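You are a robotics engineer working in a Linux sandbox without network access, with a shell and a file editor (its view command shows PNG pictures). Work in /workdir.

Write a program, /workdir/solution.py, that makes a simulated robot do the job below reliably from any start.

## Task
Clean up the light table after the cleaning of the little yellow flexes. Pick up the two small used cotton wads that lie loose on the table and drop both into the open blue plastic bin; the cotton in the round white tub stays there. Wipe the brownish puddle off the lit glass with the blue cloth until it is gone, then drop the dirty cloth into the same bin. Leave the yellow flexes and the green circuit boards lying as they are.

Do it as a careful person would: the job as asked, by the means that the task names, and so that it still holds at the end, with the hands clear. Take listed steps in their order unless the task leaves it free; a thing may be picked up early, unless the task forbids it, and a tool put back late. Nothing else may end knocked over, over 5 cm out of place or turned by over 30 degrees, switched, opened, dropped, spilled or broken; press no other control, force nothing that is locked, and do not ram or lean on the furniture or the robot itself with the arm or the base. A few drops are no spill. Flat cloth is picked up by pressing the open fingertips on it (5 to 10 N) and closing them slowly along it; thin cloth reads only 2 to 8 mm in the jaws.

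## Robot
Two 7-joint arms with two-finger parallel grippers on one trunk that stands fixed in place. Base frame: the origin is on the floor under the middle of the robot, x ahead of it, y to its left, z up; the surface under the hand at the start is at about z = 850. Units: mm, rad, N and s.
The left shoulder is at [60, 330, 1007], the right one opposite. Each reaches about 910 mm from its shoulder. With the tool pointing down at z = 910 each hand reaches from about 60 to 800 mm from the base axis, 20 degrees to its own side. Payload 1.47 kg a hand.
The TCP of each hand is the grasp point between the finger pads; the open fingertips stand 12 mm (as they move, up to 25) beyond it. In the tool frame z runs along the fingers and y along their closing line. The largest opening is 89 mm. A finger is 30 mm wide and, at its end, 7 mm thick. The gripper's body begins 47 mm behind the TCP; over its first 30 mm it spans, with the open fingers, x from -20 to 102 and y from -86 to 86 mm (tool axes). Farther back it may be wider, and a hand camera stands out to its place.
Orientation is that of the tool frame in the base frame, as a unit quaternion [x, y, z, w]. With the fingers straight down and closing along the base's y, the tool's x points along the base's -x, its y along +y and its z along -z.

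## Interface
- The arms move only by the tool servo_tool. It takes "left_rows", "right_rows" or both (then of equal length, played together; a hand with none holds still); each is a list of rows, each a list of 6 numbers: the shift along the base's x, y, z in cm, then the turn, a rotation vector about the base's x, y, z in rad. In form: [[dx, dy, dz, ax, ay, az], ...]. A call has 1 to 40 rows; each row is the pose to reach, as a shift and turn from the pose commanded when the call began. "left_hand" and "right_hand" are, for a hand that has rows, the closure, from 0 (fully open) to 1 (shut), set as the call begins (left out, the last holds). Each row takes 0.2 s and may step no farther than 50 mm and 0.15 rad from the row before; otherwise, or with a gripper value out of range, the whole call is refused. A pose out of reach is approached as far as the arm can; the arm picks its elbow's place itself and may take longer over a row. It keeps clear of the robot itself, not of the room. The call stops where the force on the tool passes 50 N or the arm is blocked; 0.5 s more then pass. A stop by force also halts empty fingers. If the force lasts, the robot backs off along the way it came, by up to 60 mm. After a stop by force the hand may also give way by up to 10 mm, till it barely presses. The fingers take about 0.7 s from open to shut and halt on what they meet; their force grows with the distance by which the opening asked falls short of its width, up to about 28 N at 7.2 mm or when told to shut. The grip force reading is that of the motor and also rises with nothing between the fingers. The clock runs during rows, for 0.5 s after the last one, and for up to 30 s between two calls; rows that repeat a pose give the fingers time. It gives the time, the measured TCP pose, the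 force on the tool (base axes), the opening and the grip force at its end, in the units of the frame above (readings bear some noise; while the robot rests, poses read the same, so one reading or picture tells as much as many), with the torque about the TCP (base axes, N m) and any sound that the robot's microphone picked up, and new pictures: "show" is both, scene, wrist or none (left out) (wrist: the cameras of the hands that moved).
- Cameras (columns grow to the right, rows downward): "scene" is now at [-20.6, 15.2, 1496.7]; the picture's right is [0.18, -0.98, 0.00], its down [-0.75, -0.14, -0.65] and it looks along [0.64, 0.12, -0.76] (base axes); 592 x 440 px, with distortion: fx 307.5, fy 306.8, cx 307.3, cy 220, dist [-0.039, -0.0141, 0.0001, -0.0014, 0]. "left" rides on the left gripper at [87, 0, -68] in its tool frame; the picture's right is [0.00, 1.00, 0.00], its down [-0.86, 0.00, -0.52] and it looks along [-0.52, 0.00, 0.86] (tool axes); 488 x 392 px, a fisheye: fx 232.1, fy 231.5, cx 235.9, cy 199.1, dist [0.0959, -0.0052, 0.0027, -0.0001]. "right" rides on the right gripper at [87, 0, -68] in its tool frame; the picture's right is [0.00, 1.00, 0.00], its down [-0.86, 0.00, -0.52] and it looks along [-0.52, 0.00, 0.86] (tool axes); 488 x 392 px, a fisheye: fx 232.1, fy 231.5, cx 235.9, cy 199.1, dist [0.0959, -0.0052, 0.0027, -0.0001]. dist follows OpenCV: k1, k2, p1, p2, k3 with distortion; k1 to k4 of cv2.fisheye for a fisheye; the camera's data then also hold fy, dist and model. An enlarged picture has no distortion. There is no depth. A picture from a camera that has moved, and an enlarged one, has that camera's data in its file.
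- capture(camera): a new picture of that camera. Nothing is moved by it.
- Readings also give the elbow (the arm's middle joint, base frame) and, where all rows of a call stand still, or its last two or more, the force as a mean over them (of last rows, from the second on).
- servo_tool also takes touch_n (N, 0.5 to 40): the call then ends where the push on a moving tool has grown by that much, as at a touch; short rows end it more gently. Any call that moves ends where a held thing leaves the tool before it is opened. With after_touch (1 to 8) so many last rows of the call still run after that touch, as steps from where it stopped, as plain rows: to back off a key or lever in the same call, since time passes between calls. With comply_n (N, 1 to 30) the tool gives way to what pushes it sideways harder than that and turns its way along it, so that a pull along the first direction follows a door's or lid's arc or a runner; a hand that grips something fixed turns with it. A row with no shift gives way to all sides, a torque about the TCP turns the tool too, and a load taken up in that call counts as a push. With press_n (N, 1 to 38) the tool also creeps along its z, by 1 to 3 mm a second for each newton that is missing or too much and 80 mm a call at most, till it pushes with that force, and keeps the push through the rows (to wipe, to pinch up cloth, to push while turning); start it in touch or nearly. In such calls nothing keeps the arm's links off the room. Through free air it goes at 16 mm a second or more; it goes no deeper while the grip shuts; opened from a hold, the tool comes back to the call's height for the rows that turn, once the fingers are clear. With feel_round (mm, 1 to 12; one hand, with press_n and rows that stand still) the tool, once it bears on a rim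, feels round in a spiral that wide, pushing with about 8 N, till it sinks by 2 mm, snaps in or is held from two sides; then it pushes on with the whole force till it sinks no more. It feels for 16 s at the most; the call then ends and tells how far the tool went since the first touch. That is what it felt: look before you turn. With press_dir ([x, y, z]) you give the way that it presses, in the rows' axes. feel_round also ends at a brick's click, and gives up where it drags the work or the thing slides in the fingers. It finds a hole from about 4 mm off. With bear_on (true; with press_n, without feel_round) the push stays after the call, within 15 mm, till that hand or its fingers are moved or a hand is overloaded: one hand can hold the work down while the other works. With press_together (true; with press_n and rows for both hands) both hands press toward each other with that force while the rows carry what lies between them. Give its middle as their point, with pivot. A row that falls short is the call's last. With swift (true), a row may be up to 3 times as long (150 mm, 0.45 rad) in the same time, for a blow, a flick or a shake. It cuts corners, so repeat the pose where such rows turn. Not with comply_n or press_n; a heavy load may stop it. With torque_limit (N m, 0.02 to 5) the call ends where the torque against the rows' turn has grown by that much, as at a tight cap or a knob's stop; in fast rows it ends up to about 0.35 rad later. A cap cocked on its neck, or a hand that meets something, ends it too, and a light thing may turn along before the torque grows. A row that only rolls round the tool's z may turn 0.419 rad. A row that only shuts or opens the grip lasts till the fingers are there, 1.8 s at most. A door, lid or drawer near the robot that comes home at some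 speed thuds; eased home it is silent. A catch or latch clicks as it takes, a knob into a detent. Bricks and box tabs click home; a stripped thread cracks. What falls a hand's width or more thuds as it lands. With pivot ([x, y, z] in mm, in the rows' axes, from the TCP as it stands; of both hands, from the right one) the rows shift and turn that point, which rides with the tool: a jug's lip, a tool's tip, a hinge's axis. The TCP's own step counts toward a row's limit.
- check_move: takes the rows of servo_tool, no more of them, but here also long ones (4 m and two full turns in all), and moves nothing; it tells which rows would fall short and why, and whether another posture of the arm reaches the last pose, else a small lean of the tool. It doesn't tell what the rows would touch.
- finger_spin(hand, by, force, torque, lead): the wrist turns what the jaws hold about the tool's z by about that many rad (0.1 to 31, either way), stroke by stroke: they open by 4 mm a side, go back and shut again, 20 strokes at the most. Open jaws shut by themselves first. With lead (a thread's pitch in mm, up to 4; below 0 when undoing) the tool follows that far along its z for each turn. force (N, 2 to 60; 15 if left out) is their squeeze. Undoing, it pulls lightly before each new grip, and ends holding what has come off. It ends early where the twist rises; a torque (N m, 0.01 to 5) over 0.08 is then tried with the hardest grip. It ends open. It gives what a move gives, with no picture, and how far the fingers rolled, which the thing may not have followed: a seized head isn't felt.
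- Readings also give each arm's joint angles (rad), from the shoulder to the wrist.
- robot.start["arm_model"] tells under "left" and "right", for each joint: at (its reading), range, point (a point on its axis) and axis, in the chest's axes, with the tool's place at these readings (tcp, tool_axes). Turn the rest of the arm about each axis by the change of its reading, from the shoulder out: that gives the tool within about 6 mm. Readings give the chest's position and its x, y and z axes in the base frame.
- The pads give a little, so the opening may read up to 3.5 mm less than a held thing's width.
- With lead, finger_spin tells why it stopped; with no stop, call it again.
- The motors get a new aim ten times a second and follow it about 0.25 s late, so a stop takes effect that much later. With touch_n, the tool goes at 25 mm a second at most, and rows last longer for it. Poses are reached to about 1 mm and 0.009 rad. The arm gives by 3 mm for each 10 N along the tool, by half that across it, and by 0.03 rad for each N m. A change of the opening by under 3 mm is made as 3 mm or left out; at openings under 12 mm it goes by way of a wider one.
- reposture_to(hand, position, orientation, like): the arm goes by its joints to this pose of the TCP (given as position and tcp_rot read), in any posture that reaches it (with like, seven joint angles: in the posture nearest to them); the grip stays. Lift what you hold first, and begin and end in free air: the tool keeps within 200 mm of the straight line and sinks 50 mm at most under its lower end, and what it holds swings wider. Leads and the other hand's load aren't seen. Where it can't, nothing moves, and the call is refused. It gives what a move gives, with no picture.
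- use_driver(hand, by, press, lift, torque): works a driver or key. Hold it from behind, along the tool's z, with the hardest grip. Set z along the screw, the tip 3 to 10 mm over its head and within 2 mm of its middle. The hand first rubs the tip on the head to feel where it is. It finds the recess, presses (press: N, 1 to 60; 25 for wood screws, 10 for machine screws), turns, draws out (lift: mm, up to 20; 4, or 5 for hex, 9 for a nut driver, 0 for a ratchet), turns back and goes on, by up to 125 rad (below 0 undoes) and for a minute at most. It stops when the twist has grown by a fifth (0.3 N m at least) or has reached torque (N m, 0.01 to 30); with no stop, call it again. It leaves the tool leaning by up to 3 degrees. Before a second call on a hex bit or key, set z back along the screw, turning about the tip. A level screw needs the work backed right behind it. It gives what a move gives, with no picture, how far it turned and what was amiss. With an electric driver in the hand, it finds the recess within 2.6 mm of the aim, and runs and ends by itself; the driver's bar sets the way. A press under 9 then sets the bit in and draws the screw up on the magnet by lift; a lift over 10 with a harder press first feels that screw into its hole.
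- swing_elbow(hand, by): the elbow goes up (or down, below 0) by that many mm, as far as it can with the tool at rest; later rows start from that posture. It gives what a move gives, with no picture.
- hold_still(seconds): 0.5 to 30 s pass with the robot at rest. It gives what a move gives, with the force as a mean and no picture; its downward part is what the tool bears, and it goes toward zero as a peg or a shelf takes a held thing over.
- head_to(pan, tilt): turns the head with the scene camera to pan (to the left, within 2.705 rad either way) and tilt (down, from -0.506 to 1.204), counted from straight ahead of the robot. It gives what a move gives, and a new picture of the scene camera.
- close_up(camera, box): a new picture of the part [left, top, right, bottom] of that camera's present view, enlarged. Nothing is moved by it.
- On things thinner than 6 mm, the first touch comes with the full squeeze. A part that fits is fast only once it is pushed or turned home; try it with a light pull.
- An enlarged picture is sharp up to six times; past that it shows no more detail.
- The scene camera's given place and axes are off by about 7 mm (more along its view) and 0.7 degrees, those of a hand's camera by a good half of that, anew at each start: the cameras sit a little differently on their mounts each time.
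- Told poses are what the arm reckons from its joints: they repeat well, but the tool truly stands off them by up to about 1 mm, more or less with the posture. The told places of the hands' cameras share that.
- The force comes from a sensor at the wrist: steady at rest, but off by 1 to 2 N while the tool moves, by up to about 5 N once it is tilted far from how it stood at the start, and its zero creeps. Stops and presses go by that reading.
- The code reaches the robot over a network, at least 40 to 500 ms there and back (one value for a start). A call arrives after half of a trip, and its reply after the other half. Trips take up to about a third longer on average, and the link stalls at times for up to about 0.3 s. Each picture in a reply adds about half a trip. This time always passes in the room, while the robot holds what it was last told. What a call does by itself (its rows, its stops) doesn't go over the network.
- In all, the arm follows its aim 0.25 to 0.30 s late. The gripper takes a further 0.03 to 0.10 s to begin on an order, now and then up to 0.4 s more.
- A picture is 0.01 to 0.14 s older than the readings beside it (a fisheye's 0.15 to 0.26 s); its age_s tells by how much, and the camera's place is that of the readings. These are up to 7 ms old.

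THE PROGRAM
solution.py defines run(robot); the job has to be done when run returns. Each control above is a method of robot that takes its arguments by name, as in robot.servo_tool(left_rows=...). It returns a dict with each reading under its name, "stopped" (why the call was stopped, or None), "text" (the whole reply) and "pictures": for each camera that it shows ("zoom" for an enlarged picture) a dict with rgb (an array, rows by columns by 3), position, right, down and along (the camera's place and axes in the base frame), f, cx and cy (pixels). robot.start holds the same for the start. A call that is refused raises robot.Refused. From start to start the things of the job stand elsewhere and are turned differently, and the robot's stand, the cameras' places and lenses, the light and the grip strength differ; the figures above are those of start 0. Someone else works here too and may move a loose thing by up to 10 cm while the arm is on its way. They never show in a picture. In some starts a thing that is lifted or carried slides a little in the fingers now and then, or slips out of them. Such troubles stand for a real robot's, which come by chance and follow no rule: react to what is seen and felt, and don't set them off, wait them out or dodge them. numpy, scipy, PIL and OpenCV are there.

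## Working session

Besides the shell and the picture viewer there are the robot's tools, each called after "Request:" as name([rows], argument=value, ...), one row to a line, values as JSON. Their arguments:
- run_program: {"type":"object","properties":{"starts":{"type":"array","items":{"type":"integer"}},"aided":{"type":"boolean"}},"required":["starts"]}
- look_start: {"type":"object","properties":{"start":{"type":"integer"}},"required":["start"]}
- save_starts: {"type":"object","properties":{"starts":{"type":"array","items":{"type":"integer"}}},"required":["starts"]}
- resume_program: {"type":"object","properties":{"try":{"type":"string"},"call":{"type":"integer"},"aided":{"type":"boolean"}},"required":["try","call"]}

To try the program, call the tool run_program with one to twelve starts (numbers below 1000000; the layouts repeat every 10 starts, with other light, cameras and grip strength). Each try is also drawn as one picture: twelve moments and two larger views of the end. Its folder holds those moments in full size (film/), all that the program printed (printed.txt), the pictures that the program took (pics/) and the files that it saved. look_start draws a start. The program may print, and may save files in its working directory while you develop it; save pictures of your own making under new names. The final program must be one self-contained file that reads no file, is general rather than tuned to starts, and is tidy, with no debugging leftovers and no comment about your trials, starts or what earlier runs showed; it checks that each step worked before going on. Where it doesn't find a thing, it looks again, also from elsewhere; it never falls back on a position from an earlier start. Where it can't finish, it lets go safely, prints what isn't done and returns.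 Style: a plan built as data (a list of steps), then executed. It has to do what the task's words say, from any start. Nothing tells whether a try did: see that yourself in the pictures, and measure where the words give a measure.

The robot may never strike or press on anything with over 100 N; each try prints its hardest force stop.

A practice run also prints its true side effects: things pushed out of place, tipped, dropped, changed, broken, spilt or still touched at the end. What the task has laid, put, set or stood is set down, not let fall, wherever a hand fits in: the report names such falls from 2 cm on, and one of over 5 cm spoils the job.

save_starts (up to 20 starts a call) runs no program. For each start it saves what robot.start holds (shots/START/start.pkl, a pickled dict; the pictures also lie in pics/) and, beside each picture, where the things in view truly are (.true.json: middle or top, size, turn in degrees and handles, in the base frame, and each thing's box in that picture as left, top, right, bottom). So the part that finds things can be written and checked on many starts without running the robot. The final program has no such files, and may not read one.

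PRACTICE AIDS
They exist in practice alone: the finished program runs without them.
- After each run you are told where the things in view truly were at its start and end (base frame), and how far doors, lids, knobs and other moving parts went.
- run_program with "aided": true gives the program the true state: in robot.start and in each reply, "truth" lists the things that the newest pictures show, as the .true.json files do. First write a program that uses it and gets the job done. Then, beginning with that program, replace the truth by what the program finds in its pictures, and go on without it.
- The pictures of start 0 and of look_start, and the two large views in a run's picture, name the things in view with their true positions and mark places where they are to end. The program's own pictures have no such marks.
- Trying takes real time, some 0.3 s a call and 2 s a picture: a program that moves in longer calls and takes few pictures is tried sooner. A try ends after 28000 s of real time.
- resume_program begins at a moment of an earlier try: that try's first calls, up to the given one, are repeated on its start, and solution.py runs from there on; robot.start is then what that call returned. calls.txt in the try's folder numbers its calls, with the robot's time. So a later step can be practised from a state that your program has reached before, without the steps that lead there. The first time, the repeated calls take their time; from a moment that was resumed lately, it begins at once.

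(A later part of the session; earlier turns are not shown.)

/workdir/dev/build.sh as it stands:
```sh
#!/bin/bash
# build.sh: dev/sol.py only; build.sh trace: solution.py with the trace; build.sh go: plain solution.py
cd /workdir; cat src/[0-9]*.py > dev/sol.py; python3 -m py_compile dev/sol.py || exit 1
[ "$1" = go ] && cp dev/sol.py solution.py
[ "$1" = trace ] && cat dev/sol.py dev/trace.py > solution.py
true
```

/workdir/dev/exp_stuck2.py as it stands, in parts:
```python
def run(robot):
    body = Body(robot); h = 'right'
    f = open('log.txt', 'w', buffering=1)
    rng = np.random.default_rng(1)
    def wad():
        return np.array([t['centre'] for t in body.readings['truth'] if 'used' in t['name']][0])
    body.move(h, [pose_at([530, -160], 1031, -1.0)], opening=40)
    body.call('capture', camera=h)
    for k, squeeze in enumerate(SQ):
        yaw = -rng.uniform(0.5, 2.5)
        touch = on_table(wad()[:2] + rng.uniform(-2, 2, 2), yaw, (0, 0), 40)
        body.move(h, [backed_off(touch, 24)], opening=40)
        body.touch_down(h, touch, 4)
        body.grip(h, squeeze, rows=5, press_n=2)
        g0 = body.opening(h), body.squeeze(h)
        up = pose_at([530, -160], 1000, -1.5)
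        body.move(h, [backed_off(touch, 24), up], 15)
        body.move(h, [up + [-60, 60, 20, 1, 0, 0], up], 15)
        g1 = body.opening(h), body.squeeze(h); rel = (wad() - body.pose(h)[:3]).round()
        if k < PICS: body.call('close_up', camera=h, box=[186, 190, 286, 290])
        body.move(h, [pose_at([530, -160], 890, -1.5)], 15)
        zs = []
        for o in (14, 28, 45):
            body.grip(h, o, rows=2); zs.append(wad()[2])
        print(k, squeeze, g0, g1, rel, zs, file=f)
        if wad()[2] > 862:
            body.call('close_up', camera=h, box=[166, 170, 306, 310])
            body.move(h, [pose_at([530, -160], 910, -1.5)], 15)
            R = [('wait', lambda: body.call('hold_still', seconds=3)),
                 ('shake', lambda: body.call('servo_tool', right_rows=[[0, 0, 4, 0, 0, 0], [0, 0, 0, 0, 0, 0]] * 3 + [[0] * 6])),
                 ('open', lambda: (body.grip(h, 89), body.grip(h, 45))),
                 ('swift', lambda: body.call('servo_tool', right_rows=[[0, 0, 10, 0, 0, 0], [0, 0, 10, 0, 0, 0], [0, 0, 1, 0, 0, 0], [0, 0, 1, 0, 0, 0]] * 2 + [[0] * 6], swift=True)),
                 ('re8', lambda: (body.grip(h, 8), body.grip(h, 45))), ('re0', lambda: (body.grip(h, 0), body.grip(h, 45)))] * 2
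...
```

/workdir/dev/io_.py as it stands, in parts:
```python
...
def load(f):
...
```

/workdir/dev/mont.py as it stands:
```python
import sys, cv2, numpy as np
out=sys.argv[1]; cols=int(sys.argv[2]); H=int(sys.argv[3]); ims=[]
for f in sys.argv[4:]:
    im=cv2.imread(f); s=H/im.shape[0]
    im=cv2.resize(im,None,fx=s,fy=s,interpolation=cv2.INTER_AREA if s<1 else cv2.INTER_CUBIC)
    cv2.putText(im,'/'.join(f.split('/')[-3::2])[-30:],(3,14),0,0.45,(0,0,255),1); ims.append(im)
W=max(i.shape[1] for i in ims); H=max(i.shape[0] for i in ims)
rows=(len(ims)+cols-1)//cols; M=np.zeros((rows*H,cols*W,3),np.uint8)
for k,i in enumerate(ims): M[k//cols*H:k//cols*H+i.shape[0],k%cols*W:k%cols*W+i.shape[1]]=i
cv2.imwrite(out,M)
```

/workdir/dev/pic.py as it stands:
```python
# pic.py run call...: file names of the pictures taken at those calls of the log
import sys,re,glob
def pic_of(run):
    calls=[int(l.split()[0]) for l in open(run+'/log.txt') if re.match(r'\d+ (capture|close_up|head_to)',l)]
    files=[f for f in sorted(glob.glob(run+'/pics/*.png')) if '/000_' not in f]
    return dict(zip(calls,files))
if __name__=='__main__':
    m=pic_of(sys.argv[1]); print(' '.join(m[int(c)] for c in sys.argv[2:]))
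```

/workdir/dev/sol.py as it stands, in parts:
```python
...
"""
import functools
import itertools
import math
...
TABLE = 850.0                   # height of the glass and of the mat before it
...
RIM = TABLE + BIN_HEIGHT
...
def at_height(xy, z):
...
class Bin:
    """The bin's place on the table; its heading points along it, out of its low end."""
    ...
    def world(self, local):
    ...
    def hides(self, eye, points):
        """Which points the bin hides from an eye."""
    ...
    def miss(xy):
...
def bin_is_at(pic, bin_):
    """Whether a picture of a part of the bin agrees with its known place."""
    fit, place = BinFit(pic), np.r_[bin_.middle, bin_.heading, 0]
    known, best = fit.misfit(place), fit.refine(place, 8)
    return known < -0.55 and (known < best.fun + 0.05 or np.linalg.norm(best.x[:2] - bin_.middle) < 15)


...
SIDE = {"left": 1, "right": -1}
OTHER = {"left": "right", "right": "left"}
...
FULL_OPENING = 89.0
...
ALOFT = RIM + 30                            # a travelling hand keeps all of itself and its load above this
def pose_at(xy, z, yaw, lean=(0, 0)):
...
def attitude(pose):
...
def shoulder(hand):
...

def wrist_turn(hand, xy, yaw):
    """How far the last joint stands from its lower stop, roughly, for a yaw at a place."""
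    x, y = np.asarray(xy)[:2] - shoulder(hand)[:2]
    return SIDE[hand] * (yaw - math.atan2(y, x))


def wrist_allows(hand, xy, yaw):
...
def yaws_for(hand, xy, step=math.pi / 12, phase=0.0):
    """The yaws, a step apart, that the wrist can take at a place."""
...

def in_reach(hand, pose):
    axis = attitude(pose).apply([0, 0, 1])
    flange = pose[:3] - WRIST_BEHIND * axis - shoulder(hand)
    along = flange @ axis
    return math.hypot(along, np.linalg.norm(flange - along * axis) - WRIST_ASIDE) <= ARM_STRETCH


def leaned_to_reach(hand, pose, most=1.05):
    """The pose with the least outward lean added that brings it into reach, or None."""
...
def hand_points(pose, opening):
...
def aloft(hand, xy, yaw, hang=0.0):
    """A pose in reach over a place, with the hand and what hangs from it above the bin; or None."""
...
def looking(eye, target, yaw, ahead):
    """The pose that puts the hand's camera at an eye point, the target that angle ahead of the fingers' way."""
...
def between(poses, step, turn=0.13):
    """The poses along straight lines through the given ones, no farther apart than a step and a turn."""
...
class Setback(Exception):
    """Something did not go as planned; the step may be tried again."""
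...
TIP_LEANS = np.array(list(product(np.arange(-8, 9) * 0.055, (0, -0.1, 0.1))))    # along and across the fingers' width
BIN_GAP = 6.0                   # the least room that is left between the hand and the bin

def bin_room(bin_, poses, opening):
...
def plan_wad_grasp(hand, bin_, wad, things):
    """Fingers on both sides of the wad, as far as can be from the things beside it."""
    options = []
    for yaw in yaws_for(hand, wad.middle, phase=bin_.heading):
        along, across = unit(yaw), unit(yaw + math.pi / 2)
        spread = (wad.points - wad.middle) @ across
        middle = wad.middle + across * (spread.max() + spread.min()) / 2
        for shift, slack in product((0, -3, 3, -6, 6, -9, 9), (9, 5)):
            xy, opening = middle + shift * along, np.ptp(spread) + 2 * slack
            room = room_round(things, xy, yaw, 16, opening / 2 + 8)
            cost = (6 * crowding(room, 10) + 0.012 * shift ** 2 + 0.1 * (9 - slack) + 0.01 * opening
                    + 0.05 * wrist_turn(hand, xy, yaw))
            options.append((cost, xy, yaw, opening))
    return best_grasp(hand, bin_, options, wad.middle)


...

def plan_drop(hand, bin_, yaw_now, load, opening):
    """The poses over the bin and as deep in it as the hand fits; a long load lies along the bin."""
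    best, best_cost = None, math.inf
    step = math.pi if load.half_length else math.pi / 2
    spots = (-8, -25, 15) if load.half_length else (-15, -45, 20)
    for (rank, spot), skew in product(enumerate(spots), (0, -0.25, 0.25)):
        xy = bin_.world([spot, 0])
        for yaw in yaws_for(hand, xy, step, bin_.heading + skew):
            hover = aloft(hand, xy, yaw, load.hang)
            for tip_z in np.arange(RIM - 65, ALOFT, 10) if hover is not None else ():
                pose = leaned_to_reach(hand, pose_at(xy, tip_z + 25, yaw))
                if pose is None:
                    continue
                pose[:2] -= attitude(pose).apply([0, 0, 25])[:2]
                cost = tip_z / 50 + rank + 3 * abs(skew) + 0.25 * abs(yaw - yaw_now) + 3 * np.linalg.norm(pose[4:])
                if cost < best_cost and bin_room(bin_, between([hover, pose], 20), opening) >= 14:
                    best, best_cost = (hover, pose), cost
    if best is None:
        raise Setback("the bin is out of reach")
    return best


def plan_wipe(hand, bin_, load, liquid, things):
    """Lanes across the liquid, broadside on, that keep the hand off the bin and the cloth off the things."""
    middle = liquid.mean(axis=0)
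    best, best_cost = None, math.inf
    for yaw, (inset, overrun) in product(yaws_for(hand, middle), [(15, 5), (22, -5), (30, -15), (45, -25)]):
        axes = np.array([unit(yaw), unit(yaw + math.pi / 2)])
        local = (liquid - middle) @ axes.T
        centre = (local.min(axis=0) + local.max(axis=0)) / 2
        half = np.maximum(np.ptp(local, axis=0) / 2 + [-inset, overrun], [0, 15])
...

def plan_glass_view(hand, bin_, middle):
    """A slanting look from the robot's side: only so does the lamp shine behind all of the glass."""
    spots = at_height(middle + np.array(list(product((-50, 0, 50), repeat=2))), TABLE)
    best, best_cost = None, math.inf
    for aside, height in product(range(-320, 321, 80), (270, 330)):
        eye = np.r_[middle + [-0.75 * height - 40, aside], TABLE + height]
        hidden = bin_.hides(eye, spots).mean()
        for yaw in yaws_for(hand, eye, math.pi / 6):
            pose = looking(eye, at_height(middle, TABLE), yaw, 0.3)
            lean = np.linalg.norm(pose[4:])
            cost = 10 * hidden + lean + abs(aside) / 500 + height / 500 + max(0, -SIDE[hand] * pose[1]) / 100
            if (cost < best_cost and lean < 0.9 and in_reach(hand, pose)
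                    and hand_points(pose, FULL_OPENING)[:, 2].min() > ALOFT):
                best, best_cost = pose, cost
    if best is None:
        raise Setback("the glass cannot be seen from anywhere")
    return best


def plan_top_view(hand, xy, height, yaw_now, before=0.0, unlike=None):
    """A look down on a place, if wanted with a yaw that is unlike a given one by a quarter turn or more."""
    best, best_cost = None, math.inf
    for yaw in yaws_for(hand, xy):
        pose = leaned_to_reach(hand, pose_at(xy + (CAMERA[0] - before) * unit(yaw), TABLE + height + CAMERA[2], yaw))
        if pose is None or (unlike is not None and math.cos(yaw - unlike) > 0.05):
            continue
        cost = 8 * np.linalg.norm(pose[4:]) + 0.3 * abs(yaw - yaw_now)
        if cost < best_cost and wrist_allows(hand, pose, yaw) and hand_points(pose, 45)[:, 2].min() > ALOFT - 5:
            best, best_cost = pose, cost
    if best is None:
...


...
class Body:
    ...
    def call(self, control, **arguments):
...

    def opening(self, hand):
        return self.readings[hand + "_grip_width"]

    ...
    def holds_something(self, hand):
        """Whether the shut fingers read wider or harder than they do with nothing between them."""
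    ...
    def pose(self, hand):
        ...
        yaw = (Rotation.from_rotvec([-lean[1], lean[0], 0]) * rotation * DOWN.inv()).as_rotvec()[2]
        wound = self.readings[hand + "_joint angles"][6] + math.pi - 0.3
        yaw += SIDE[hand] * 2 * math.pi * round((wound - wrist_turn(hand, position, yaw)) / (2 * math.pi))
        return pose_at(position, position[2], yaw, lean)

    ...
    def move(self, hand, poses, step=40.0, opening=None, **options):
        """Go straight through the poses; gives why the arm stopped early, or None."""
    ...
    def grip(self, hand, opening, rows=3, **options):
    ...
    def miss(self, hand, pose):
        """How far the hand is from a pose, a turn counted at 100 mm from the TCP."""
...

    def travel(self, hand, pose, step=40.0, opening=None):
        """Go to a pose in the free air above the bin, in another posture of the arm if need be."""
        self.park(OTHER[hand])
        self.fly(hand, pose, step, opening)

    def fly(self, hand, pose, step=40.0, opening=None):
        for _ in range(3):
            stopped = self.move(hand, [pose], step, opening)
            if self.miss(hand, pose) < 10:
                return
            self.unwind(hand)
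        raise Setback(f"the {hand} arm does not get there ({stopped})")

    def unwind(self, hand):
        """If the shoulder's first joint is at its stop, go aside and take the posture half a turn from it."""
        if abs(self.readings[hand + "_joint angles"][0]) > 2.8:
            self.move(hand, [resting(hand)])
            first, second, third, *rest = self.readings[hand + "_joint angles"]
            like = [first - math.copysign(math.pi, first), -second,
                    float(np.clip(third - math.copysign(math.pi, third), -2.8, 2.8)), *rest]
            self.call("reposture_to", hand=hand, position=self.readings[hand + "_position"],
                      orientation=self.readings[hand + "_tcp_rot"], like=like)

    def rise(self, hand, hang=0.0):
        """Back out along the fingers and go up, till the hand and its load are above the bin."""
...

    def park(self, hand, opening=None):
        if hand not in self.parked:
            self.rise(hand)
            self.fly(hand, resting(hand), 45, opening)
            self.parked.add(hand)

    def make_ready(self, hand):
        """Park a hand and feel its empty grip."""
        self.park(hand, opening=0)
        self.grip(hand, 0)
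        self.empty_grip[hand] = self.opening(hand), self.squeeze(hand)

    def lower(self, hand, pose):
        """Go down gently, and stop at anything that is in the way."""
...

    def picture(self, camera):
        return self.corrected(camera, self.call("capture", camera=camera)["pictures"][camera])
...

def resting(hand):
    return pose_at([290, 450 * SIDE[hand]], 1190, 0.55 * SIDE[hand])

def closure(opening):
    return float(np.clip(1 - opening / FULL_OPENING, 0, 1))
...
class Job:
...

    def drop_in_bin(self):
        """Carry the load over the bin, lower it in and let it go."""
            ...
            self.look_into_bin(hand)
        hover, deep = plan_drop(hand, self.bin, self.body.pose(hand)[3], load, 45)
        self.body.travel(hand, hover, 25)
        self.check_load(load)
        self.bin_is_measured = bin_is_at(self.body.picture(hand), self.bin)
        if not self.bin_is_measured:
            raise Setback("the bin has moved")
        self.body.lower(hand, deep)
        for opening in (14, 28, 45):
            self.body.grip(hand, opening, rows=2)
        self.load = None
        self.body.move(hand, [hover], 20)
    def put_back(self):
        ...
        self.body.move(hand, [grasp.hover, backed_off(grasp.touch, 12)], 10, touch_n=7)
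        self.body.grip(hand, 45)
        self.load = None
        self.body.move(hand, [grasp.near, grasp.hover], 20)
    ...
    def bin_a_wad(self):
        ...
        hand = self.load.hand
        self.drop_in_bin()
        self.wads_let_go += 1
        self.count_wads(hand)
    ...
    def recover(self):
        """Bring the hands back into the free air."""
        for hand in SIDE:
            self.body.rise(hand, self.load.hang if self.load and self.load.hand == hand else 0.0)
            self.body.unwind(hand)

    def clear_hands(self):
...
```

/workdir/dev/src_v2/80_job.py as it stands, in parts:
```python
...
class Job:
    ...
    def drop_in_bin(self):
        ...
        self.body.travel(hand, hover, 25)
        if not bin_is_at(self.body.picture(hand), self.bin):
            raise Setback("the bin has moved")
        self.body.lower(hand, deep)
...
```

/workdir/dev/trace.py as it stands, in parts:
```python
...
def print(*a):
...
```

Request:
run_program(starts=[0], aided=true)

```text
start 0: the program ran to its end; ended at 1014 s after 457 calls; force stops 0; side effects: none; picture: runs/021_start0/film.png
truly, at the start (base frame, mm): used cotton wad middle [530.0, -161.0, 853.0]; parts bin middle [330.0, 149.0, 912.0], turned 97.0 degrees; cotton wad middle [608.0, 160.0, 854.0]; microfibre cloth middle [343.0, -202.0, 851.0], its own corners [[266.0, -128.0, 851.0], [270.0, -275.0, 851.0], [417.0, -275.0, 851.0], [413.0, -128.0, 851.0]], 100% lying open; driver flex middle [597.0, 203.0, 850.0], turned -28.0 degrees; middle of the flex middle [608.0, 197.0, 850.0], turned to 0.0 degrees (shut 0.0, open 80.0); curled end of the flex middle [620.0, 191.0, 852.0], turned to 1.3 degrees (shut 0.0, open 80.0); driver flex middle [541.0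, -349.0, 854.0], turned -94.0 degrees
truly, at the end (base frame, mm): used cotton wad middle [533.0, -162.0, 855.0]; parts bin middle [330.0, 149.0, 912.0], turned 97.0 degrees; cotton wad middle [608.0, 160.0, 854.0]; microfibre cloth middle [343.0, -202.0, 851.0], its own corners [[266.0, -128.0, 851.0], [270.0, -275.0, 851.0], [417.0, -275.0, 851.0], [413.0, -128.0, 851.0]], 100% lying open; long circuit board middle [669.0, -144.0, 851.0], turned -91.0 degrees; tweezer leg middle [709.0, -192.0, 854.0], turned to -0.0 degrees (shut 0.0, open 4.0); tweezers middle [715.0, -200.0, 855.0], turned -90.0 degrees; driver flex middle [541.0, -349.0, 854.0], turned -94.0 degrees; driver flex middle [571.0, -347.0, 854.0], turned -87.0 degrees; clear flex box middle [555.0, -360.0, 864.0], turned -90.0 degrees; middle of the flex middle [540.0, -362.0, 854.0], turned to 0.0 degrees (shut 0.0, open 80.0); middle of the flex middle [572.0, -360.0, 854.0], turned to 0.0 degrees (shut 0.0, open 80.0); curled end of the flex middle [539.0, -375.0, 856.0], turned to 1.3 degrees (shut 0.0, open 80.0); curled end of the flex middle [573.0, -373.0, 856.0], turned to 1.3 degrees (shut 0.0, open 80.0); foam swab middle [792.0, -173.0, 852.0], turned -86.0 degrees; solvent dispenser middle [750.0, -355.0, 914.0], turned -90.0 degrees
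truly, parts that move: middle of the flex turns from 0 (shut) to 80 (open) degrees: 0 at the start, 0 to 0 on the way, 0 at the end; curled end of the flex turns from 0 (shut) to 80 (open) degrees: 1.3 at the start, 1.3 to 1.3 on the way, 1.3 at the end; tweezer leg turns from 0 (shut) to 4 (open) degrees: -0 at the start, -0 to -0 on the way, -0 at the end; middle of the flex turns from 0 (shut) to 80 (open) degrees: 0 at the start, 0 to 0 on the way, 0 at the end; middle of the flex turns from 0 (shut) to 80 (open) degrees: 0 at the start, 0 to 0 on the way, 0 at the end; curled end of the flex turns from 0 (shut) to 80 (open) degrees: 1.3 at the start, 1.3 to 1.3 on the way, 1.3 at the end; curled end of the flex turns from 0 (shut) to 80 (open) degrees: 1.3 at the start, 1.3 to 1.3 on the way, 1.3 at the end; solvent dish slides from 0 (shut) to 6 (open) mm: -0 at the start, -0 to -0 on the way, -0 at the end
```

```bash
cd /workdir && d=$(ls -d runs/* | tail -1); echo $d; sed 's/np.float64//g' $d/log.txt; python3 dev/mont.py view/a.png 5 260 $(ls $d/pics/*zoom.png | head -10)
```

```text
runs/021_start0
0 0 (0.8, 27.6) (0.8, 28.1) [ -0.   1. -21.] [(865.0), (853.0), (853.0)]
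1 4 (4.3, 1.6) (3.9, 0.1) [  0.   0. -26.] [(866.0), (853.0), (853.0)]
2 7 (6.2, 0.7) (5.9, 0.1) [ -27.   45. -145.] [(855.0), (855.0), (855.0)]
3 10 (10.1, 0.1) (10.1, 0.2) [ -0.   1. -17.] [(871.0), (855.0), (855.0)]
4 13 (13.3, 0.4) (13.3, 0.3) [ -1.   0. -18.] [(872.0), (855.0), (855.0)]
5 0 (0.4, 27.3) (0.4, 27.6) [ -0.   0. -16.] [(872.0), (855.0), (855.0)]
6 0 (0.4, 28.0) (0.4, 28.3) [ -0.  -3. -17.] [(871.0), (855.0), (855.0)]
7 0 (0.4, 28.5) (0.4, 27.8) [  0.  -3. -17.] [(870.0), (855.0), (855.0)]
8 0 (0.4, 28.2) (0.4, 27.8) [  0.  -1. -16.] [(872.0), (855.0), (855.0)]
9 0 (0.4, 27.2) (0.4, 28.4) [ -0.  -4. -17.] [(871.0), (855.0), (855.0)]
10 0 (0.4, 27.9) (0.4, 28.2) [ -0.  -3. -17.] [(871.0), (855.0), (855.0)]
11 0 (0.4, 28.5) (0.4, 28.0) [  0.  -3. -16.] [(872.0), (855.0), (855.0)]
12 0 (0.4, 27.8) (0.4, 27.6) [ -0.  -2. -17.] [(870.0), (855.0), (855.0)]
13 0 (0.8, 28.6) (0.8, 27.8) [ -0.   0. -19.] [(870.0), (855.0), (855.0)]
14 0 (0.8, 27.8) (0.8, 28.0) [  0.  -2. -19.] [(870.0), (855.0), (855.0)]
15 0 (0.8, 27.9) (0.8, 27.7) [ -0.  -2. -19.] [(871.0), (855.0), (855.0)]
16 0 (0.4, 28.5) (0.4, 28.1) [  0.   0. -16.] [(872.0), (855.0), (855.0)]
17 0 (0.8, 28.1) (0.8, 28.2) [ -0.  -0. -18.] [(871.0), (855.0), (855.0)]
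18 0 (0.4, 28.0) (0.4, 28.2) [ -0.  -3. -16.] [(872.0), (855.0), (855.0)]
19 0 (0.8, 27.8) (0.8, 27.5) [ -0.  -1. -20.] [(868.0), (855.0), (855.0)]
20 0 (0.4, 28.0) (0.4, 27.9) [  0.  -4. -17.] [(871.0), (855.0), (855.0)]
21 0 (0.4, 27.1) (0.4, 27.9) [  0.  -1. -16.] [(872.0), (855.0), (855.0)]
22 0 (0.4, 28.4) (0.4, 27.8) [ -0.  -2. -17.] [(871.0), (855.0), (855.0)]
23 0 (0.4, 27.2) (0.4, 28.1) [  0.   2. -15.] [(873.0), (855.0), (855.0)]
24 0 (0.8, 27.9) (0.8, 27.8) [  0.  -0. -19.] [(871.0), (855.0), (855.0)]
25 7 (6.6, 0.1) (7.0, 0.1) [  0.   0. -16.] [(872.0), (855.0), (855.0)]
26 7 (6.2, 0.2) (6.2, 0.1) [ -0.  -2. -17.] [(872.0), (855.0), (855.0)]
27 7 (7.0, 0.1) (7.0, 0.6) [ -0.   2. -16.] [(871.0), (855.0), (855.0)]
28 7 (6.6, 0.8) (6.6, 0.3) [ -0.   0. -17.] [(872.0), (855.0), (855.0)]
29 7 (6.2, 0.0) (6.6, 0.0) [ -0.  -0. -16.] [(872.0), (855.0), (855.0)]
30 7 (6.2, 0.7) (6.2, 0.9) [  0.   1. -16.] [(872.0), (855.0), (855.0)]
31 7 (7.0, 0.1) (7.0, 0.5) [ -1.  -1. -16.] [(871.0), (855.0), (855.0)]
32 7 (6.6, 0.3) (6.6, 0.3) [ -1.  -0. -18.] [(871.0), (855.0), (855.0)]
33 7 (6.6, 0.1) (6.6, 0.7) [  0.  -2. -17.] [(871.0), (855.0), (855.0)]
34 7 (6.2, 0.4) (6.2, 0.6) [  0.  -2. -16.] [(872.0), (855.0), (855.0)]
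35 7 (6.6, 0.1) (6.6, 0.3) [ -1.   2. -16.] [(872.0), (855.0), (855.0)]
36 7 (6.6, 0.5) (6.6, 0.2) [ -0.   0. -17.] [(871.0), (855.0), (855.0)]
37 7 (5.9, 0.0) (6.2, 0.3) [  0.  -1. -16.] [(872.0), (855.0), (855.0)]
38 7 (6.6, 0.7) (6.6, 1.0) [ -1.   2. -16.] [(871.0), (855.0), (855.0)]
39 7 (5.9, 0.1) (5.9, 0.1) [ -1.   0. -17.] [(871.0), (855.0), (855.0)]
40 7 (6.6, 0.6) (6.6, 0.0) [ -0.  -1. -17.] [(871.0), (855.0), (855.0)]
41 7 (5.9, 0.0) (5.9, 0.5) [ -0.   0. -17.] [(871.0), (855.0), (855.0)]
42 7 (6.6, 0.4) (6.6, 0.6) [ -1.  -1. -16.] [(872.0), (855.0), (855.0)]
43 7 (5.9, 0.0) (5.9, 0.6) [ -0.  -2. -17.] [(870.0), (855.0), (855.0)]
44 7 (6.2, 0.2) (6.2, 0.4) [ -0.  -2. -16.] [(872.0), (855.0), (855.0)]
```

View /workdir/view/a.png

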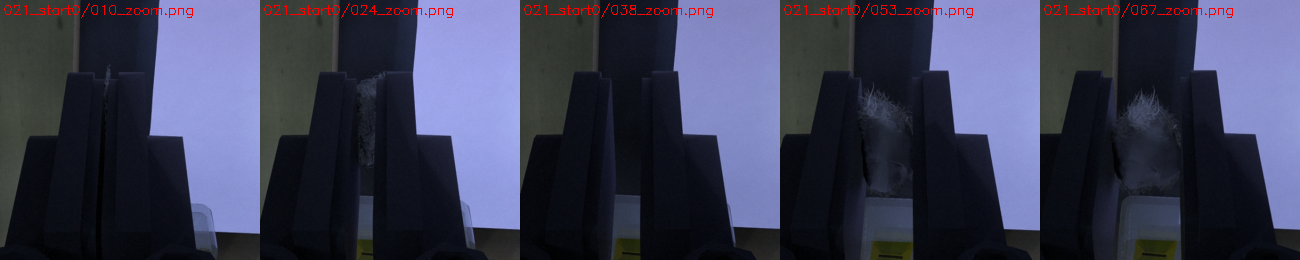

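```bash
cd /workdir && sed -n '150,164p' runs/018_start21/log.txt | cut -c1-140; python3 - <<'E'
s=open('dev/exp_stuck2.py').read()
s=s.replace("[530, -160]","[530, -110]").replace("        body.move(h, [up + [-60, 60, 20, 1, 0, 0], up], 15)\n","        body.call('hold_still', seconds=6)\n")
s=s.replace("890, -1.5)], 15)\n        zs","879, -1.5)], 15)\n        zs").replace("        print(k, squeeze","        body.move(h, [pose_at([530, -110], 920, -1.5)], 15)\n        print(k, squeeze").replace("        body.move(h, [pose_at([530, -110], 920, -1.5)], 15)\n\n","")
s=s.replace("rng.uniform(-2, 2, 2)","rng.uniform(-4, 4, 2)").replace("for o in (14, 28, 45)","for o in (14, 45)")
s=s[:s.rindex("        body.move(h, [pose_at([530, -110], 920")]
open('dev/exp_stuck3.py','w').write(s)
E
(cat dev/sol.py; echo "SQ=[0]*110; PICS=0"; cat dev/exp_stuck3.py) > solution.py; tail -22 solution.py
```

```text
85 capture {'camera': 'left'}
   > find_wads [] (0.5s)
86 t=173.7 servo left n=8 {} p=[ 808.  526. 1102.] [3.14 0.54 0.14] F=[1.4, 0.7, 0.7] w=44.7 gf=0.1 el=1160 j=[0.1, 0.9, -1.1, 0.7, 0.9, 1.2
87 capture {'camera': 'left'}
   > find_wads [] (0.1s)
88 t=177.6 servo left n=13 {} p=[ 408.  727. 1102.] [3.14 0.01 0.  ] F=[0.4, 0.7, 0.2] w=44.7 gf=0.1 el=1260 j=[0.2, 0.5, -1.4, 1.4, 0.5, 1.
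89 capture {'camera': 'left'}
   > find_wads [] (0.2s)
90 t=180.6 servo left n=7 {} p=[ 611.  711. 1102.] [3.41 0.17 0.12] F=[0.3, 0.6, 0.2] w=44.7 gf=0.0 el=1190 j=[-0.1, 0.8, -1.1, 0.8, 0.8, 1.
91 capture {'camera': 'left'}
   > find_wads [] (0.5s)
92 t=187.5 servo left n=25 {} p=[ 290.  450. 1190.] [ 0.55  0.   -0.01] F=[0.8, 0.3, -0.1] w=44.7 gf=0.2 el=1225 j=[0.8, -0.9, -0.5, 1.9, -0
93 t=190.8 servo right n=12 {} p=[ 515. -102. 1102.] [-0.52  0.    0.  ] F=[-0.1, 0.3, 0.3] w=45.3 gf=0.1 el=1257 j=[2.5, -0.5, -1.6, 1.5, -
      TRUTH used cotton wad [477.0, -157.0, 853.0] 
94 capture {'camera': 'right'}
        up = pose_at([530, -110], 1000, -1.5)
        body.move(h, [backed_off(touch, 24), up], 15)
        body.call('hold_still', seconds=6)
        g1 = body.opening(h), body.squeeze(h); rel = (wad() - body.pose(h)[:3]).round()
        if k < PICS: body.call('close_up', camera=h, box=[186, 190, 286, 290])
        body.move(h, [pose_at([530, -110], 879, -1.5)], 15)
        zs = []
        for o in (14, 45):
            body.grip(h, o, rows=2); zs.append(wad()[2])
        body.move(h, [pose_at([530, -110], 920, -1.5)], 15)
        print(k, squeeze, g0, g1, rel, zs, file=f)
        if wad()[2] > 862:
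            body.call('close_up', camera=h, box=[166, 170, 306, 310])
            body.move(h, [pose_at([530, -110], 910, -1.5)], 15)
            R = [('wait', lambda: body.call('hold_still', seconds=3)),
                 ('shake', lambda: body.call('servo_tool', right_rows=[[0, 0, 4, 0, 0, 0], [0, 0, 0, 0, 0, 0]] * 3 + [[0] * 6])),
                 ('open', lambda: (body.grip(h, 89), body.grip(h, 45))),
                 ('swift', lambda: body.call('servo_tool', right_rows=[[0, 0, 10, 0, 0, 0], [0, 0, 10, 0, 0, 0], [0, 0, 1, 0, 0, 0], [0, 0, 1, 0, 0, 0]] * 2 + [[0] * 6], swift=True)),
                 ('re8', lambda: (body.grip(h, 8), body.grip(h, 45))), ('re0', lambda: (body.grip(h, 0), body.grip(h, 45)))] * 2
            for name, act in R:
                act(); print('     ', name, wad(), body.pose(h)[:3].round(), file=f)
                if wad()[2] < 862: break
```

Request:
run_program(starts=[21], aided=true)

```text
start 21: the program ran to its end; ended at 2738 s after 1003 calls; force stops 0; side effects: none; picture: runs/022_start21/film.png
truly, at the start (base frame, mm): used cotton wad middle [530.0, -111.0, 853.0]; parts bin middle [361.0, 245.0, 912.0], turned 22.0 degrees; cotton wad middle [608.0, 210.0, 854.0]; microfibre cloth middle [343.0, -152.0, 851.0], its own corners [[266.0, -78.0, 851.0], [270.0, -225.0, 851.0], [417.0, -225.0, 851.0], [413.0, -78.0, 851.0]], 100% lying open; curled end of the flex middle [539.0, -325.0, 856.0], turned to 1.3 degrees (shut 0.0, open 80.0); clear flex box middle [555.0, -310.0, 864.0], turned -90.0 degrees; curled end of the flex middle [573.0, -323.0, 856.0], turned to 1.3 degrees (shut 0.0, open 80.0); middle of the flex middle [572.0, -310.0, 854.0], turned to 0.0 degrees (shut 0.0, open 80.0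); driver flex middle [571.0, -297.0, 854.0], turned -87.0 degrees
truly, at the end (base frame, mm): used cotton wad middle [533.0, -109.0, 855.0]; parts bin middle [361.0, 245.0, 912.0], turned 22.0 degrees; cotton wad middle [608.0, 210.0, 854.0]; microfibre cloth middle [343.0, -152.0, 851.0], its own corners [[266.0, -78.0, 851.0], [270.0, -225.0, 851.0], [417.0, -225.0, 851.0], [413.0, -78.0, 851.0]], 100% lying open; long circuit board middle [669.0, -94.0, 851.0], turned -91.0 degrees; tweezer leg middle [709.0, -142.0, 854.0], turned to -0.0 degrees (shut 0.0, open 4.0); tweezers middle [715.0, -150.0, 855.0], turned -90.0 degrees; driver flex middle [541.0, -299.0, 854.0], turned -94.0 degrees; driver flex middle [571.0, -297.0, 854.0], turned -87.0 degrees; clear flex box middle [555.0, -310.0, 864.0], turned -90.0 degrees; middle of the flex middle [540.0, -312.0, 854.0], turned to 0.0 degrees (shut 0.0, open 80.0); middle of the flex middle [572.0, -310.0, 854.0], turned to 0.0 degrees (shut 0.0, open 80.0); curled end of the flex middle [539.0, -325.0, 856.0], turned to 1.3 degrees (shut 0.0, open 80.0); curled end of the flex middle [573.0, -323.0, 856.0], turned to 1.3 degrees (shut 0.0, open 80.0); foam swab middle [792.0, -122.0, 852.0], turned -86.0 degrees; solvent dispenser middle [750.0, -305.0, 914.0], turned -90.0 degrees
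truly, parts that move: curled end of the flex turns from 0 (shut) to 80 (open) degrees: 1.3 at the start, 1.3 to 1.3 on the way, 1.3 at the end; curled end of the flex turns from 0 (shut) to 80 (open) degrees: 1.3 at the start, 1.3 to 1.3 on the way, 1.3 at the end; middle of the flex turns from 0 (shut) to 80 (open) degrees: 0 at the start, 0 to 0 on the way, 0 at the end; tweezer leg turns from 0 (shut) to 4 (open) degrees: -0 at the start, -0 to -0 on the way, -0 at the end; solvent dish slides from 0 (shut) to 6 (open) mm: -0 at the start, -0 to -0 on the way, -0 at the end; dispenser lid turns from 0 (shut) to 115 (open) degrees: 115 at the start, 115 to 115 on the way, 115 at the end; curled end of the flex turns from 0 (shut) to 80 (open) degrees: 1.3 at the start, 1.3 to 1.3 on the way, 1.3 at the end; middle of the flex turns from 0 (shut) to 80 (open) degrees: 0 at the start, 0 to 0 on the way, 0 at the end
```

```bash
cd /workdir && d=$(ls -d runs/* | tail -1); echo $d; sed 's/np.float64//g' $d/log.txt > /tmp/l.txt; wc -l /tmp/l.txt; head -8 /tmp/l.txt; grep -B1 "^     " /tmp/l.txt | head -60; awk '{print $NF}' /tmp/l.txt | sort | uniq -c
```

```text
runs/022_start21
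116 /tmp/l.txt
0 0 (0.9, 22.2) (0.9, 21.9) [  0.   3. -21.] [(855.0), (853.0)]
1 0 (1.2, 21.7) (1.2, 21.4) [  0.   1. -22.] [(855.0), (853.0)]
2 0 (1.2, 22.0) (1.2, 21.8) [  0.  -1. -22.] [(856.0), (853.0)]
3 0 (1.2, 21.8) (1.2, 21.7) [  0.   2. -21.] [(855.0), (853.0)]
4 0 (1.2, 21.8) (0.9, 21.9) [ -0.   2. -22.] [(855.0), (853.0)]
5 0 (1.2, 21.7) (1.2, 22.0) [ -1.   1. -22.] [(855.0), (853.0)]
6 0 (0.9, 22.0) (0.9, 22.2) [  0.  -4. -19.] [(858.0), (853.0)]
7 0 (0.9, 21.8) (0.9, 22.2) [  0.  -5. -17.] [(859.0), (853.0)]
51 0 (1.2, 22.3) (1.2, 21.9) [  0.   0. -20.] [(859.0), (860.0)]
      wait [ 549. -110.  891.] [ 530. -111.  910.]
      shake [ 549. -110.  891.] [ 530. -111.  910.]
      open [ 549. -110.  891.] [ 530. -111.  910.]
      swift [ 549. -110.  892.] [ 530. -110.  910.]
      re8 [ 548. -110.  891.] [ 530. -110.  910.]
      re0 [ 529. -114.  854.] [ 530. -110.  910.]
     36 (853.0)]
      9 (854.0)]
     64 (855.0)]
      1 (860.0)]
      6 910.]
```

```bash
cd /workdir && python3 dev/mont.py view/a.png 2 400 $(ls runs/022_start21/pics/*zoom.png)
```

```text
(no output)
```

View /workdir/view/a.png

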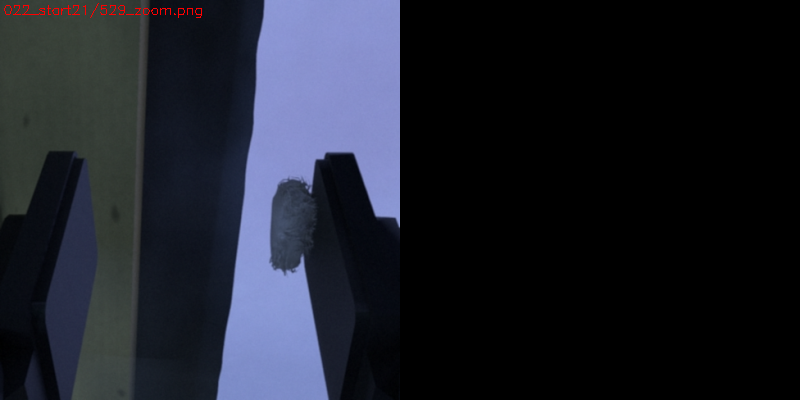

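```bash
cd /workdir && grep -n "plan_wipe" runs/018_start23/log.txt | head -1 | cut -c1-400; cat > dev/t11.py <<'E'
import sys,glob,re; sys.path.insert(0,'dev'); from sol import *
bin_=Bin(380,60,math.radians(11-90)); middle=np.array([555,55.])
spots = at_height(middle + np.array([p for p in product(range(-45,46,15), repeat=2) if np.hypot(*p)<50]), TABLE)
for hand in SIDE:
  print(hand)
  for slant in (0.9,0.7,0.5,0.3):
    row=[]
    for aside in range(-400,401,100):
        height=290
        eye = np.r_[middle + [-slant * height, aside], TABLE + height]
        hidden = bin_.hides(eye, spots); band=spots[:,0]<555-55*(spots[:,0]-eye[0])/height
        ok=[np.linalg.norm(p[4:]) for p in (looking(eye, at_height(middle, TABLE), yaw, 0.3) for yaw in yaws_for(hand, eye, math.pi / 6)) if in_reach(hand,p) and hand_points(p,89)[:,2].min()>ALOFT]
        row.append(f"{hidden.mean():.2f}/{(hidden|band).mean():.2f}/{min(ok) if ok else 9:.1f}")
    print(slant,' '.join(row))
E
python3 dev/t11.py;  python3 dev/mont.py view/a.png 2 400 $(python3 dev/pic.py runs/018_start23 116 113)
```

```text
233:   > plan_wipe [[557.5, 80.75, 876.76, 3.14, -0.12, 0.0], [557.5, 26.75, 876.76, 3.14, -0.12, 0.0], [539.5, 80.75, 876.76, 3.14, -0.12, 0.0], [539.5, 26.75, 876.76, 3.14, -0.12, 0.0]] (2.2s)
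left
0.9 0.35/0.35/9.0 0.65/0.65/0.7 1.00/1.00/0.6 0.97/0.97/0.5 0.86/0.86/0.4 0.70/0.70/0.5 0.51/0.51/0.6 0.35/0.35/0.6 0.05/0.11/0.7
0.7 0.16/0.16/9.0 0.38/0.38/0.7 0.65/0.65/0.5 0.54/0.54/0.4 0.35/0.35/0.3 0.19/0.19/0.4 0.08/0.08/0.5 0.00/0.08/0.6 0.00/0.08/0.7
0.5 0.00/0.22/9.0 0.11/0.22/0.7 0.19/0.22/0.4 0.08/0.22/0.2 0.00/0.22/0.2 0.00/0.22/0.3 0.00/0.22/0.4 0.00/0.22/0.6 0.00/0.22/0.7
0.3 0.00/0.41/9.0 0.00/0.41/9.0 0.00/0.41/0.4 0.00/0.41/0.1 0.00/0.41/0.0 0.00/0.41/0.1 0.00/0.41/0.3 0.00/0.41/0.5 0.00/0.41/0.7
right
0.9 0.35/0.35/0.7 0.65/0.65/0.6 1.00/1.00/0.6 0.97/0.97/0.5 0.86/0.86/0.4 0.70/0.70/0.5 0.51/0.51/0.6 0.35/0.35/9.0 0.05/0.11/9.0
0.7 0.16/0.16/0.7 0.38/0.38/0.6 0.65/0.65/0.6 0.54/0.54/0.4 0.35/0.35/0.3 0.19/0.19/0.4 0.08/0.08/0.6 0.00/0.08/9.0 0.00/0.08/9.0
0.5 0.00/0.22/0.7 0.11/0.22/0.6 0.19/0.22/0.4 0.08/0.22/0.2 0.00/0.22/0.2 0.00/0.22/0.2 0.00/0.22/0.5 0.00/0.22/9.0 0.00/0.22/9.0
0.3 0.00/0.41/0.7 0.00/0.41/0.5 0.00/0.41/0.3 0.00/0.41/0.3 0.00/0.41/0.0 0.00/0.41/0.1 0.00/0.41/9.0 0.00/0.41/9.0 0.00/0.41/9.0Traceback (most recent call last):
  File "/workdir/dev/pic.py", line 8, in <module>
    m=pic_of(sys.argv[1]); print(' '.join(m[int(c)] for c in sys.argv[2:]))
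                                 ~~~~~~~~^^^^^^^^^^^^^^^^^^^^^^^^^^^^^^^^^
  File "/workdir/dev/pic.py", line 8, in <genexpr>
    m=pic_of(sys.argv[1]); print(' '.join(m[int(c)] for c in sys.argv[2:]))
                                          ~^^^^^^^^
KeyError: 113
Traceback (most recent call last):
  File "/workdir/dev/mont.py", line 7, in <module>
    W=max(i.shape[1] for i in ims); H=max(i.shape[0] for i in ims)
ValueError: max() iterable argument is empty
```

View /workdir/view/a.png

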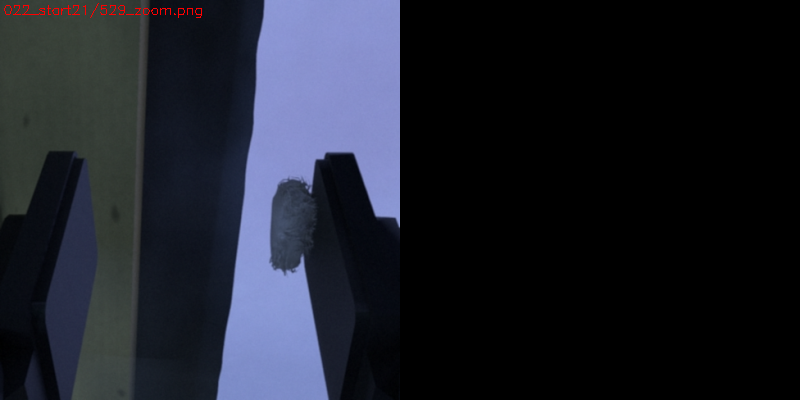

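```bash
cd /workdir && python3 - <<'E'
import sys; sys.path.insert(0,'dev'); from ed import *
sub(H,"import functools\n","import contextlib\nimport functools\n")
cut(G,'def wrist_turn(','def in_reach(','''def twist(hand, xy, yaw):
    """The angle of the arm's last joint for a yaw at a place, with the elbow up."""
    x, y = np.asarray(xy)[:2] - shoulder(hand)[:2]
    return SIDE[hand] * (yaw - math.atan2(y, x)) - math.pi


def wrist_strain(hand, xy, yaw):
    """A cost that reaches 1 where the last joint can turn no farther."""
    return (twist(hand, xy, yaw) / 2.95) ** 4


def yaws_for(hand, xy, step=math.pi / 12, phase=0.0):
    """The yaws, a step apart, that the wrist can take at a place."""
    count = int(3 * math.pi / step)
    yaws = phase % step + step * np.arange(-count, count + 1)
    return [yaw for yaw in yaws if wrist_strain(hand, xy, yaw) <= 1]


''')
s=open(P).read().replace('0.05 * wrist_turn(','wrist_strain('); open(P,'w').write(s)
sub(P,'''        cost = 8 * np.linalg.norm(pose[4:]) + 0.3 * abs(yaw - yaw_now)
        if cost < best_cost and wrist_allows(hand, pose, yaw) and hand_points(pose, 45)[:, 2].min() > ALOFT - 5:''','''        strain = wrist_strain(hand, pose, yaw)
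        cost = 8 * np.linalg.norm(pose[4:]) + 0.3 * abs(yaw - yaw_now) + strain
        if cost < best_cost and strain <= 1 and hand_points(pose, 45)[:, 2].min() > ALOFT - 5:''')
cut(P,'def plan_drop(','def plan_wipe(','''def plan_drop(hand, bin_, yaw_now, load, spots):
    """The poses over the bin and as deep in it as the hand fits; a long load lies along the bin.

    The spots are distances from the bin's middle toward its low end, the most wanted first.
    """
    best, best_cost = None, math.inf
    step = math.pi if load.half_length else math.pi / 2
    for (rank, spot), skew in product(enumerate(spots), (0, -0.25, 0.25)):
        xy = bin_.world([spot, 0])
        for yaw in yaws_for(hand, xy, step, bin_.heading + skew):
            hover = aloft(hand, xy, yaw, load.hang)
            for tip_z in np.arange(RIM - 65, ALOFT, 10) if hover is not None else ():
                pose = leaned_to_reach(hand, pose_at(xy, tip_z + 25, yaw))
                if pose is None:
                    continue
                pose[:2] -= attitude(pose).apply([0, 0, 25])[:2]
                cost = (tip_z / 50 + 2 * rank + 3 * abs(skew) + 3 * np.linalg.norm(pose[4:])
                        + 0.25 * abs(yaw - yaw_now) + wrist_strain(hand, xy, yaw))
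                if cost < best_cost and bin_room(bin_, between([hover, pose], 20), RELEASE) >= 16:
                    best, best_cost = (hover, pose), cost
    if best is None:
        raise Setback("the bin is out of reach")
    return best


''')
sub(P,'''BIN_GAP = 6.0 ''','''RELEASE = 45.0                  # the opening with which a load is let go
BIN_GAP = 6.0 ''')
cut(P,'def plan_glass_view(','def plan_top_view(','''def plan_glass_view(hand, bin_, middle):
    """A slanting look from the robot's side: only so does the lamp shine behind the front of the glass."""
    spots = at_height([middle + step for step in product(range(-45, 46, 15), repeat=2) if np.hypot(*step) < 50], TABLE)
    best, best_cost = None, math.inf
    for slant, aside, height in product((0.9, 0.75, 0.6, 0.45, 0.3), range(-360, 361, 90), (270, 330)):
        eye = np.r_[middle + [-slant * height, aside], TABLE + height]
        rough = 12 * bin_.hides(eye, spots).mean() + 8 * (0.9 - slant) + abs(aside) / 500 + height / 500
        for yaw in yaws_for(hand, eye, math.pi / 6) if rough < best_cost else ():
            pose = looking(eye, at_height(middle, TABLE), yaw, 0.3)
            lean = np.linalg.norm(pose[4:])
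            cost = rough + lean + max(0, -SIDE[hand] * pose[1]) / 100 + wrist_strain(hand, pose, yaw) / 2
            if (cost < best_cost and lean < 0.9 and in_reach(hand, pose)
                    and hand_points(pose, FULL_OPENING)[:, 2].min() > ALOFT):
                best, best_cost = pose, cost
    if best is None:
        raise Setback("the glass cannot be seen from anywhere")
    return best


''')
sub(B,'''        wound = self.readings[hand + "_joint angles"][6] + math.pi - 0.3
        yaw += SIDE[hand] * 2 * math.pi * round((wound - wrist_turn(hand, position, yaw)) / (2 * math.pi))
''','''        yaw += SIDE[hand] * 2 * math.pi * round((self.joint(hand, 7) - twist(hand, position, yaw)) / (2 * math.pi))
''')
sub(B,'''    def opening(self, hand):''','''    def joint(self, hand, number):
        return self.readings[hand + "_joint angles"][number - 1]

    def opening(self, hand):''')
cut(B,'    def travel(','    def rise(','''    def travel(self, hand, pose, step=40.0, opening=None):
        """Go to a pose in the free air above the bin, with the other hand out of the way."""
        self.park(OTHER[hand])
        self.fly(hand, pose, step, opening)

    def fly(self, hand, pose, step=40.0, opening=None, within=10):
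        for _ in range(3):
            stopped = self.move(hand, [pose], step, opening)
            self.raise_elbow(hand)
            if self.miss(hand, pose) < within:
                return
        raise Setback(f"the {hand} arm does not get there ({stopped})")

    def raise_elbow(self, hand):
        """A high elbow stays off the bin and keeps the shoulder's joints far from their stops."""
        if abs(math.sin(self.joint(hand, 3))) > 0.3:
            self.call("swing_elbow", hand=hand, by=200)

    def is_wound_up(self, hand):
        return abs(self.joint(hand, 3)) > 1.7

''')
cut(B,'    def park(','    def make_ready(','''    def park(self, hand, opening=None):
        if hand in self.parked:
            return
        rest = pose_at([290, 450 * SIDE[hand]], 1190, 2.0 * SIDE[hand])
        self.rise(hand)
        self.fly(hand, rest, 45, opening, within=100)
        if self.is_wound_up(hand):
            with contextlib.suppress(Setback):
                self.call("reposture_to", hand=hand, position=rest[:3].tolist(),
                          orientation=attitude(rest).as_quat().tolist(), like=[-0.5, -0.65, 0, 1.9, 0, 1.8, -1.6])
        self.parked.add(hand)

''')
cut(B,'def resting(','def closure(','')
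sub(B,'''    def picture(self''','''    def let_go(self, hand):
        """Open by steps. Cotton may cling to a pad: shutting the fingers once more tells of that and frees it."""
        for _ in range(4):
            for opening in (14, 28, RELEASE):
                self.grip(hand, opening, rows=2)
            self.grip(hand, 0, rows=5)
            if not self.holds_something(hand):
                break
        self.grip(hand, RELEASE)

    def picture(self''')
sub(J,'''            self.body.unwind(hand)
''','''            if self.body.is_wound_up(hand):
                self.body.park(hand)
''')
sub(J,'''        """Bring the hands back into the free air."""
''','''        """Bring the hands back into the free air, and doubt the bin's place."""
        self.bin_is_measured = False
''')
sub(J,'''    def drop_in_bin(self):''','''    def drop_in_bin(self, spots):''')
sub(J,"self.body.pose(hand)[3], load, 45)","self.body.pose(hand)[3], load, spots)")
sub(J,'''        self.bin_is_measured = bin_is_at(self.body.picture(hand), self.bin)
        if not self.bin_is_measured:
''','''        if not bin_is_at(self.body.picture(hand), self.bin):
''')
sub(J,'''        for opening in (14, 28, 45):
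            self.body.grip(hand, opening, rows=2)
''','''        self.body.let_go(hand)
''')
sub(J,"        self.body.grip(hand, 45)\n","        self.body.let_go(hand)\n")
sub(J,'''        self.drop_in_bin()
        self.wads_let_go''','''        self.drop_in_bin((-50, -30, -10) if self.wads_let_go % 2 == 0 else (25, 45, 5))   # apart, to be counted
        self.wads_let_go''')
sub(J,"self.drop_in_bin()","self.drop_in_bin((-8, -25, 15))")
sub(BI,"bin_.middle) < 15)","bin_.middle) < 22)")
E
dev/build.sh trace; python3 -m pyflakes dev/sol.py; cat > dev/res.sh <<'E'
#!/bin/bash
for d in "$@"; do echo "== $d $(tail -1 $d/calls.txt)"; grep "#####" $d/log.txt | grep -v "Done:" | uniq -c; python3 - $d <<'P'
import re,sys
J=[[float(x) for x in m.split(',')] for m in re.findall(r' j=\[([^\]]*)\]',open(sys.argv[1]+'/log.txt').read())]
el=[int(x) for x in re.findall(r' el=(\d+)',open(sys.argv[1]+'/log.txt').read())]
print('   max|j1,j3,j7|',[max(abs(j[k]) for j in J) for k in (0,2,6)],'min elbow',min(el))
P
done
E
chmod +x dev/res.sh
```

```text
python3.13: No module named pyflakes
```

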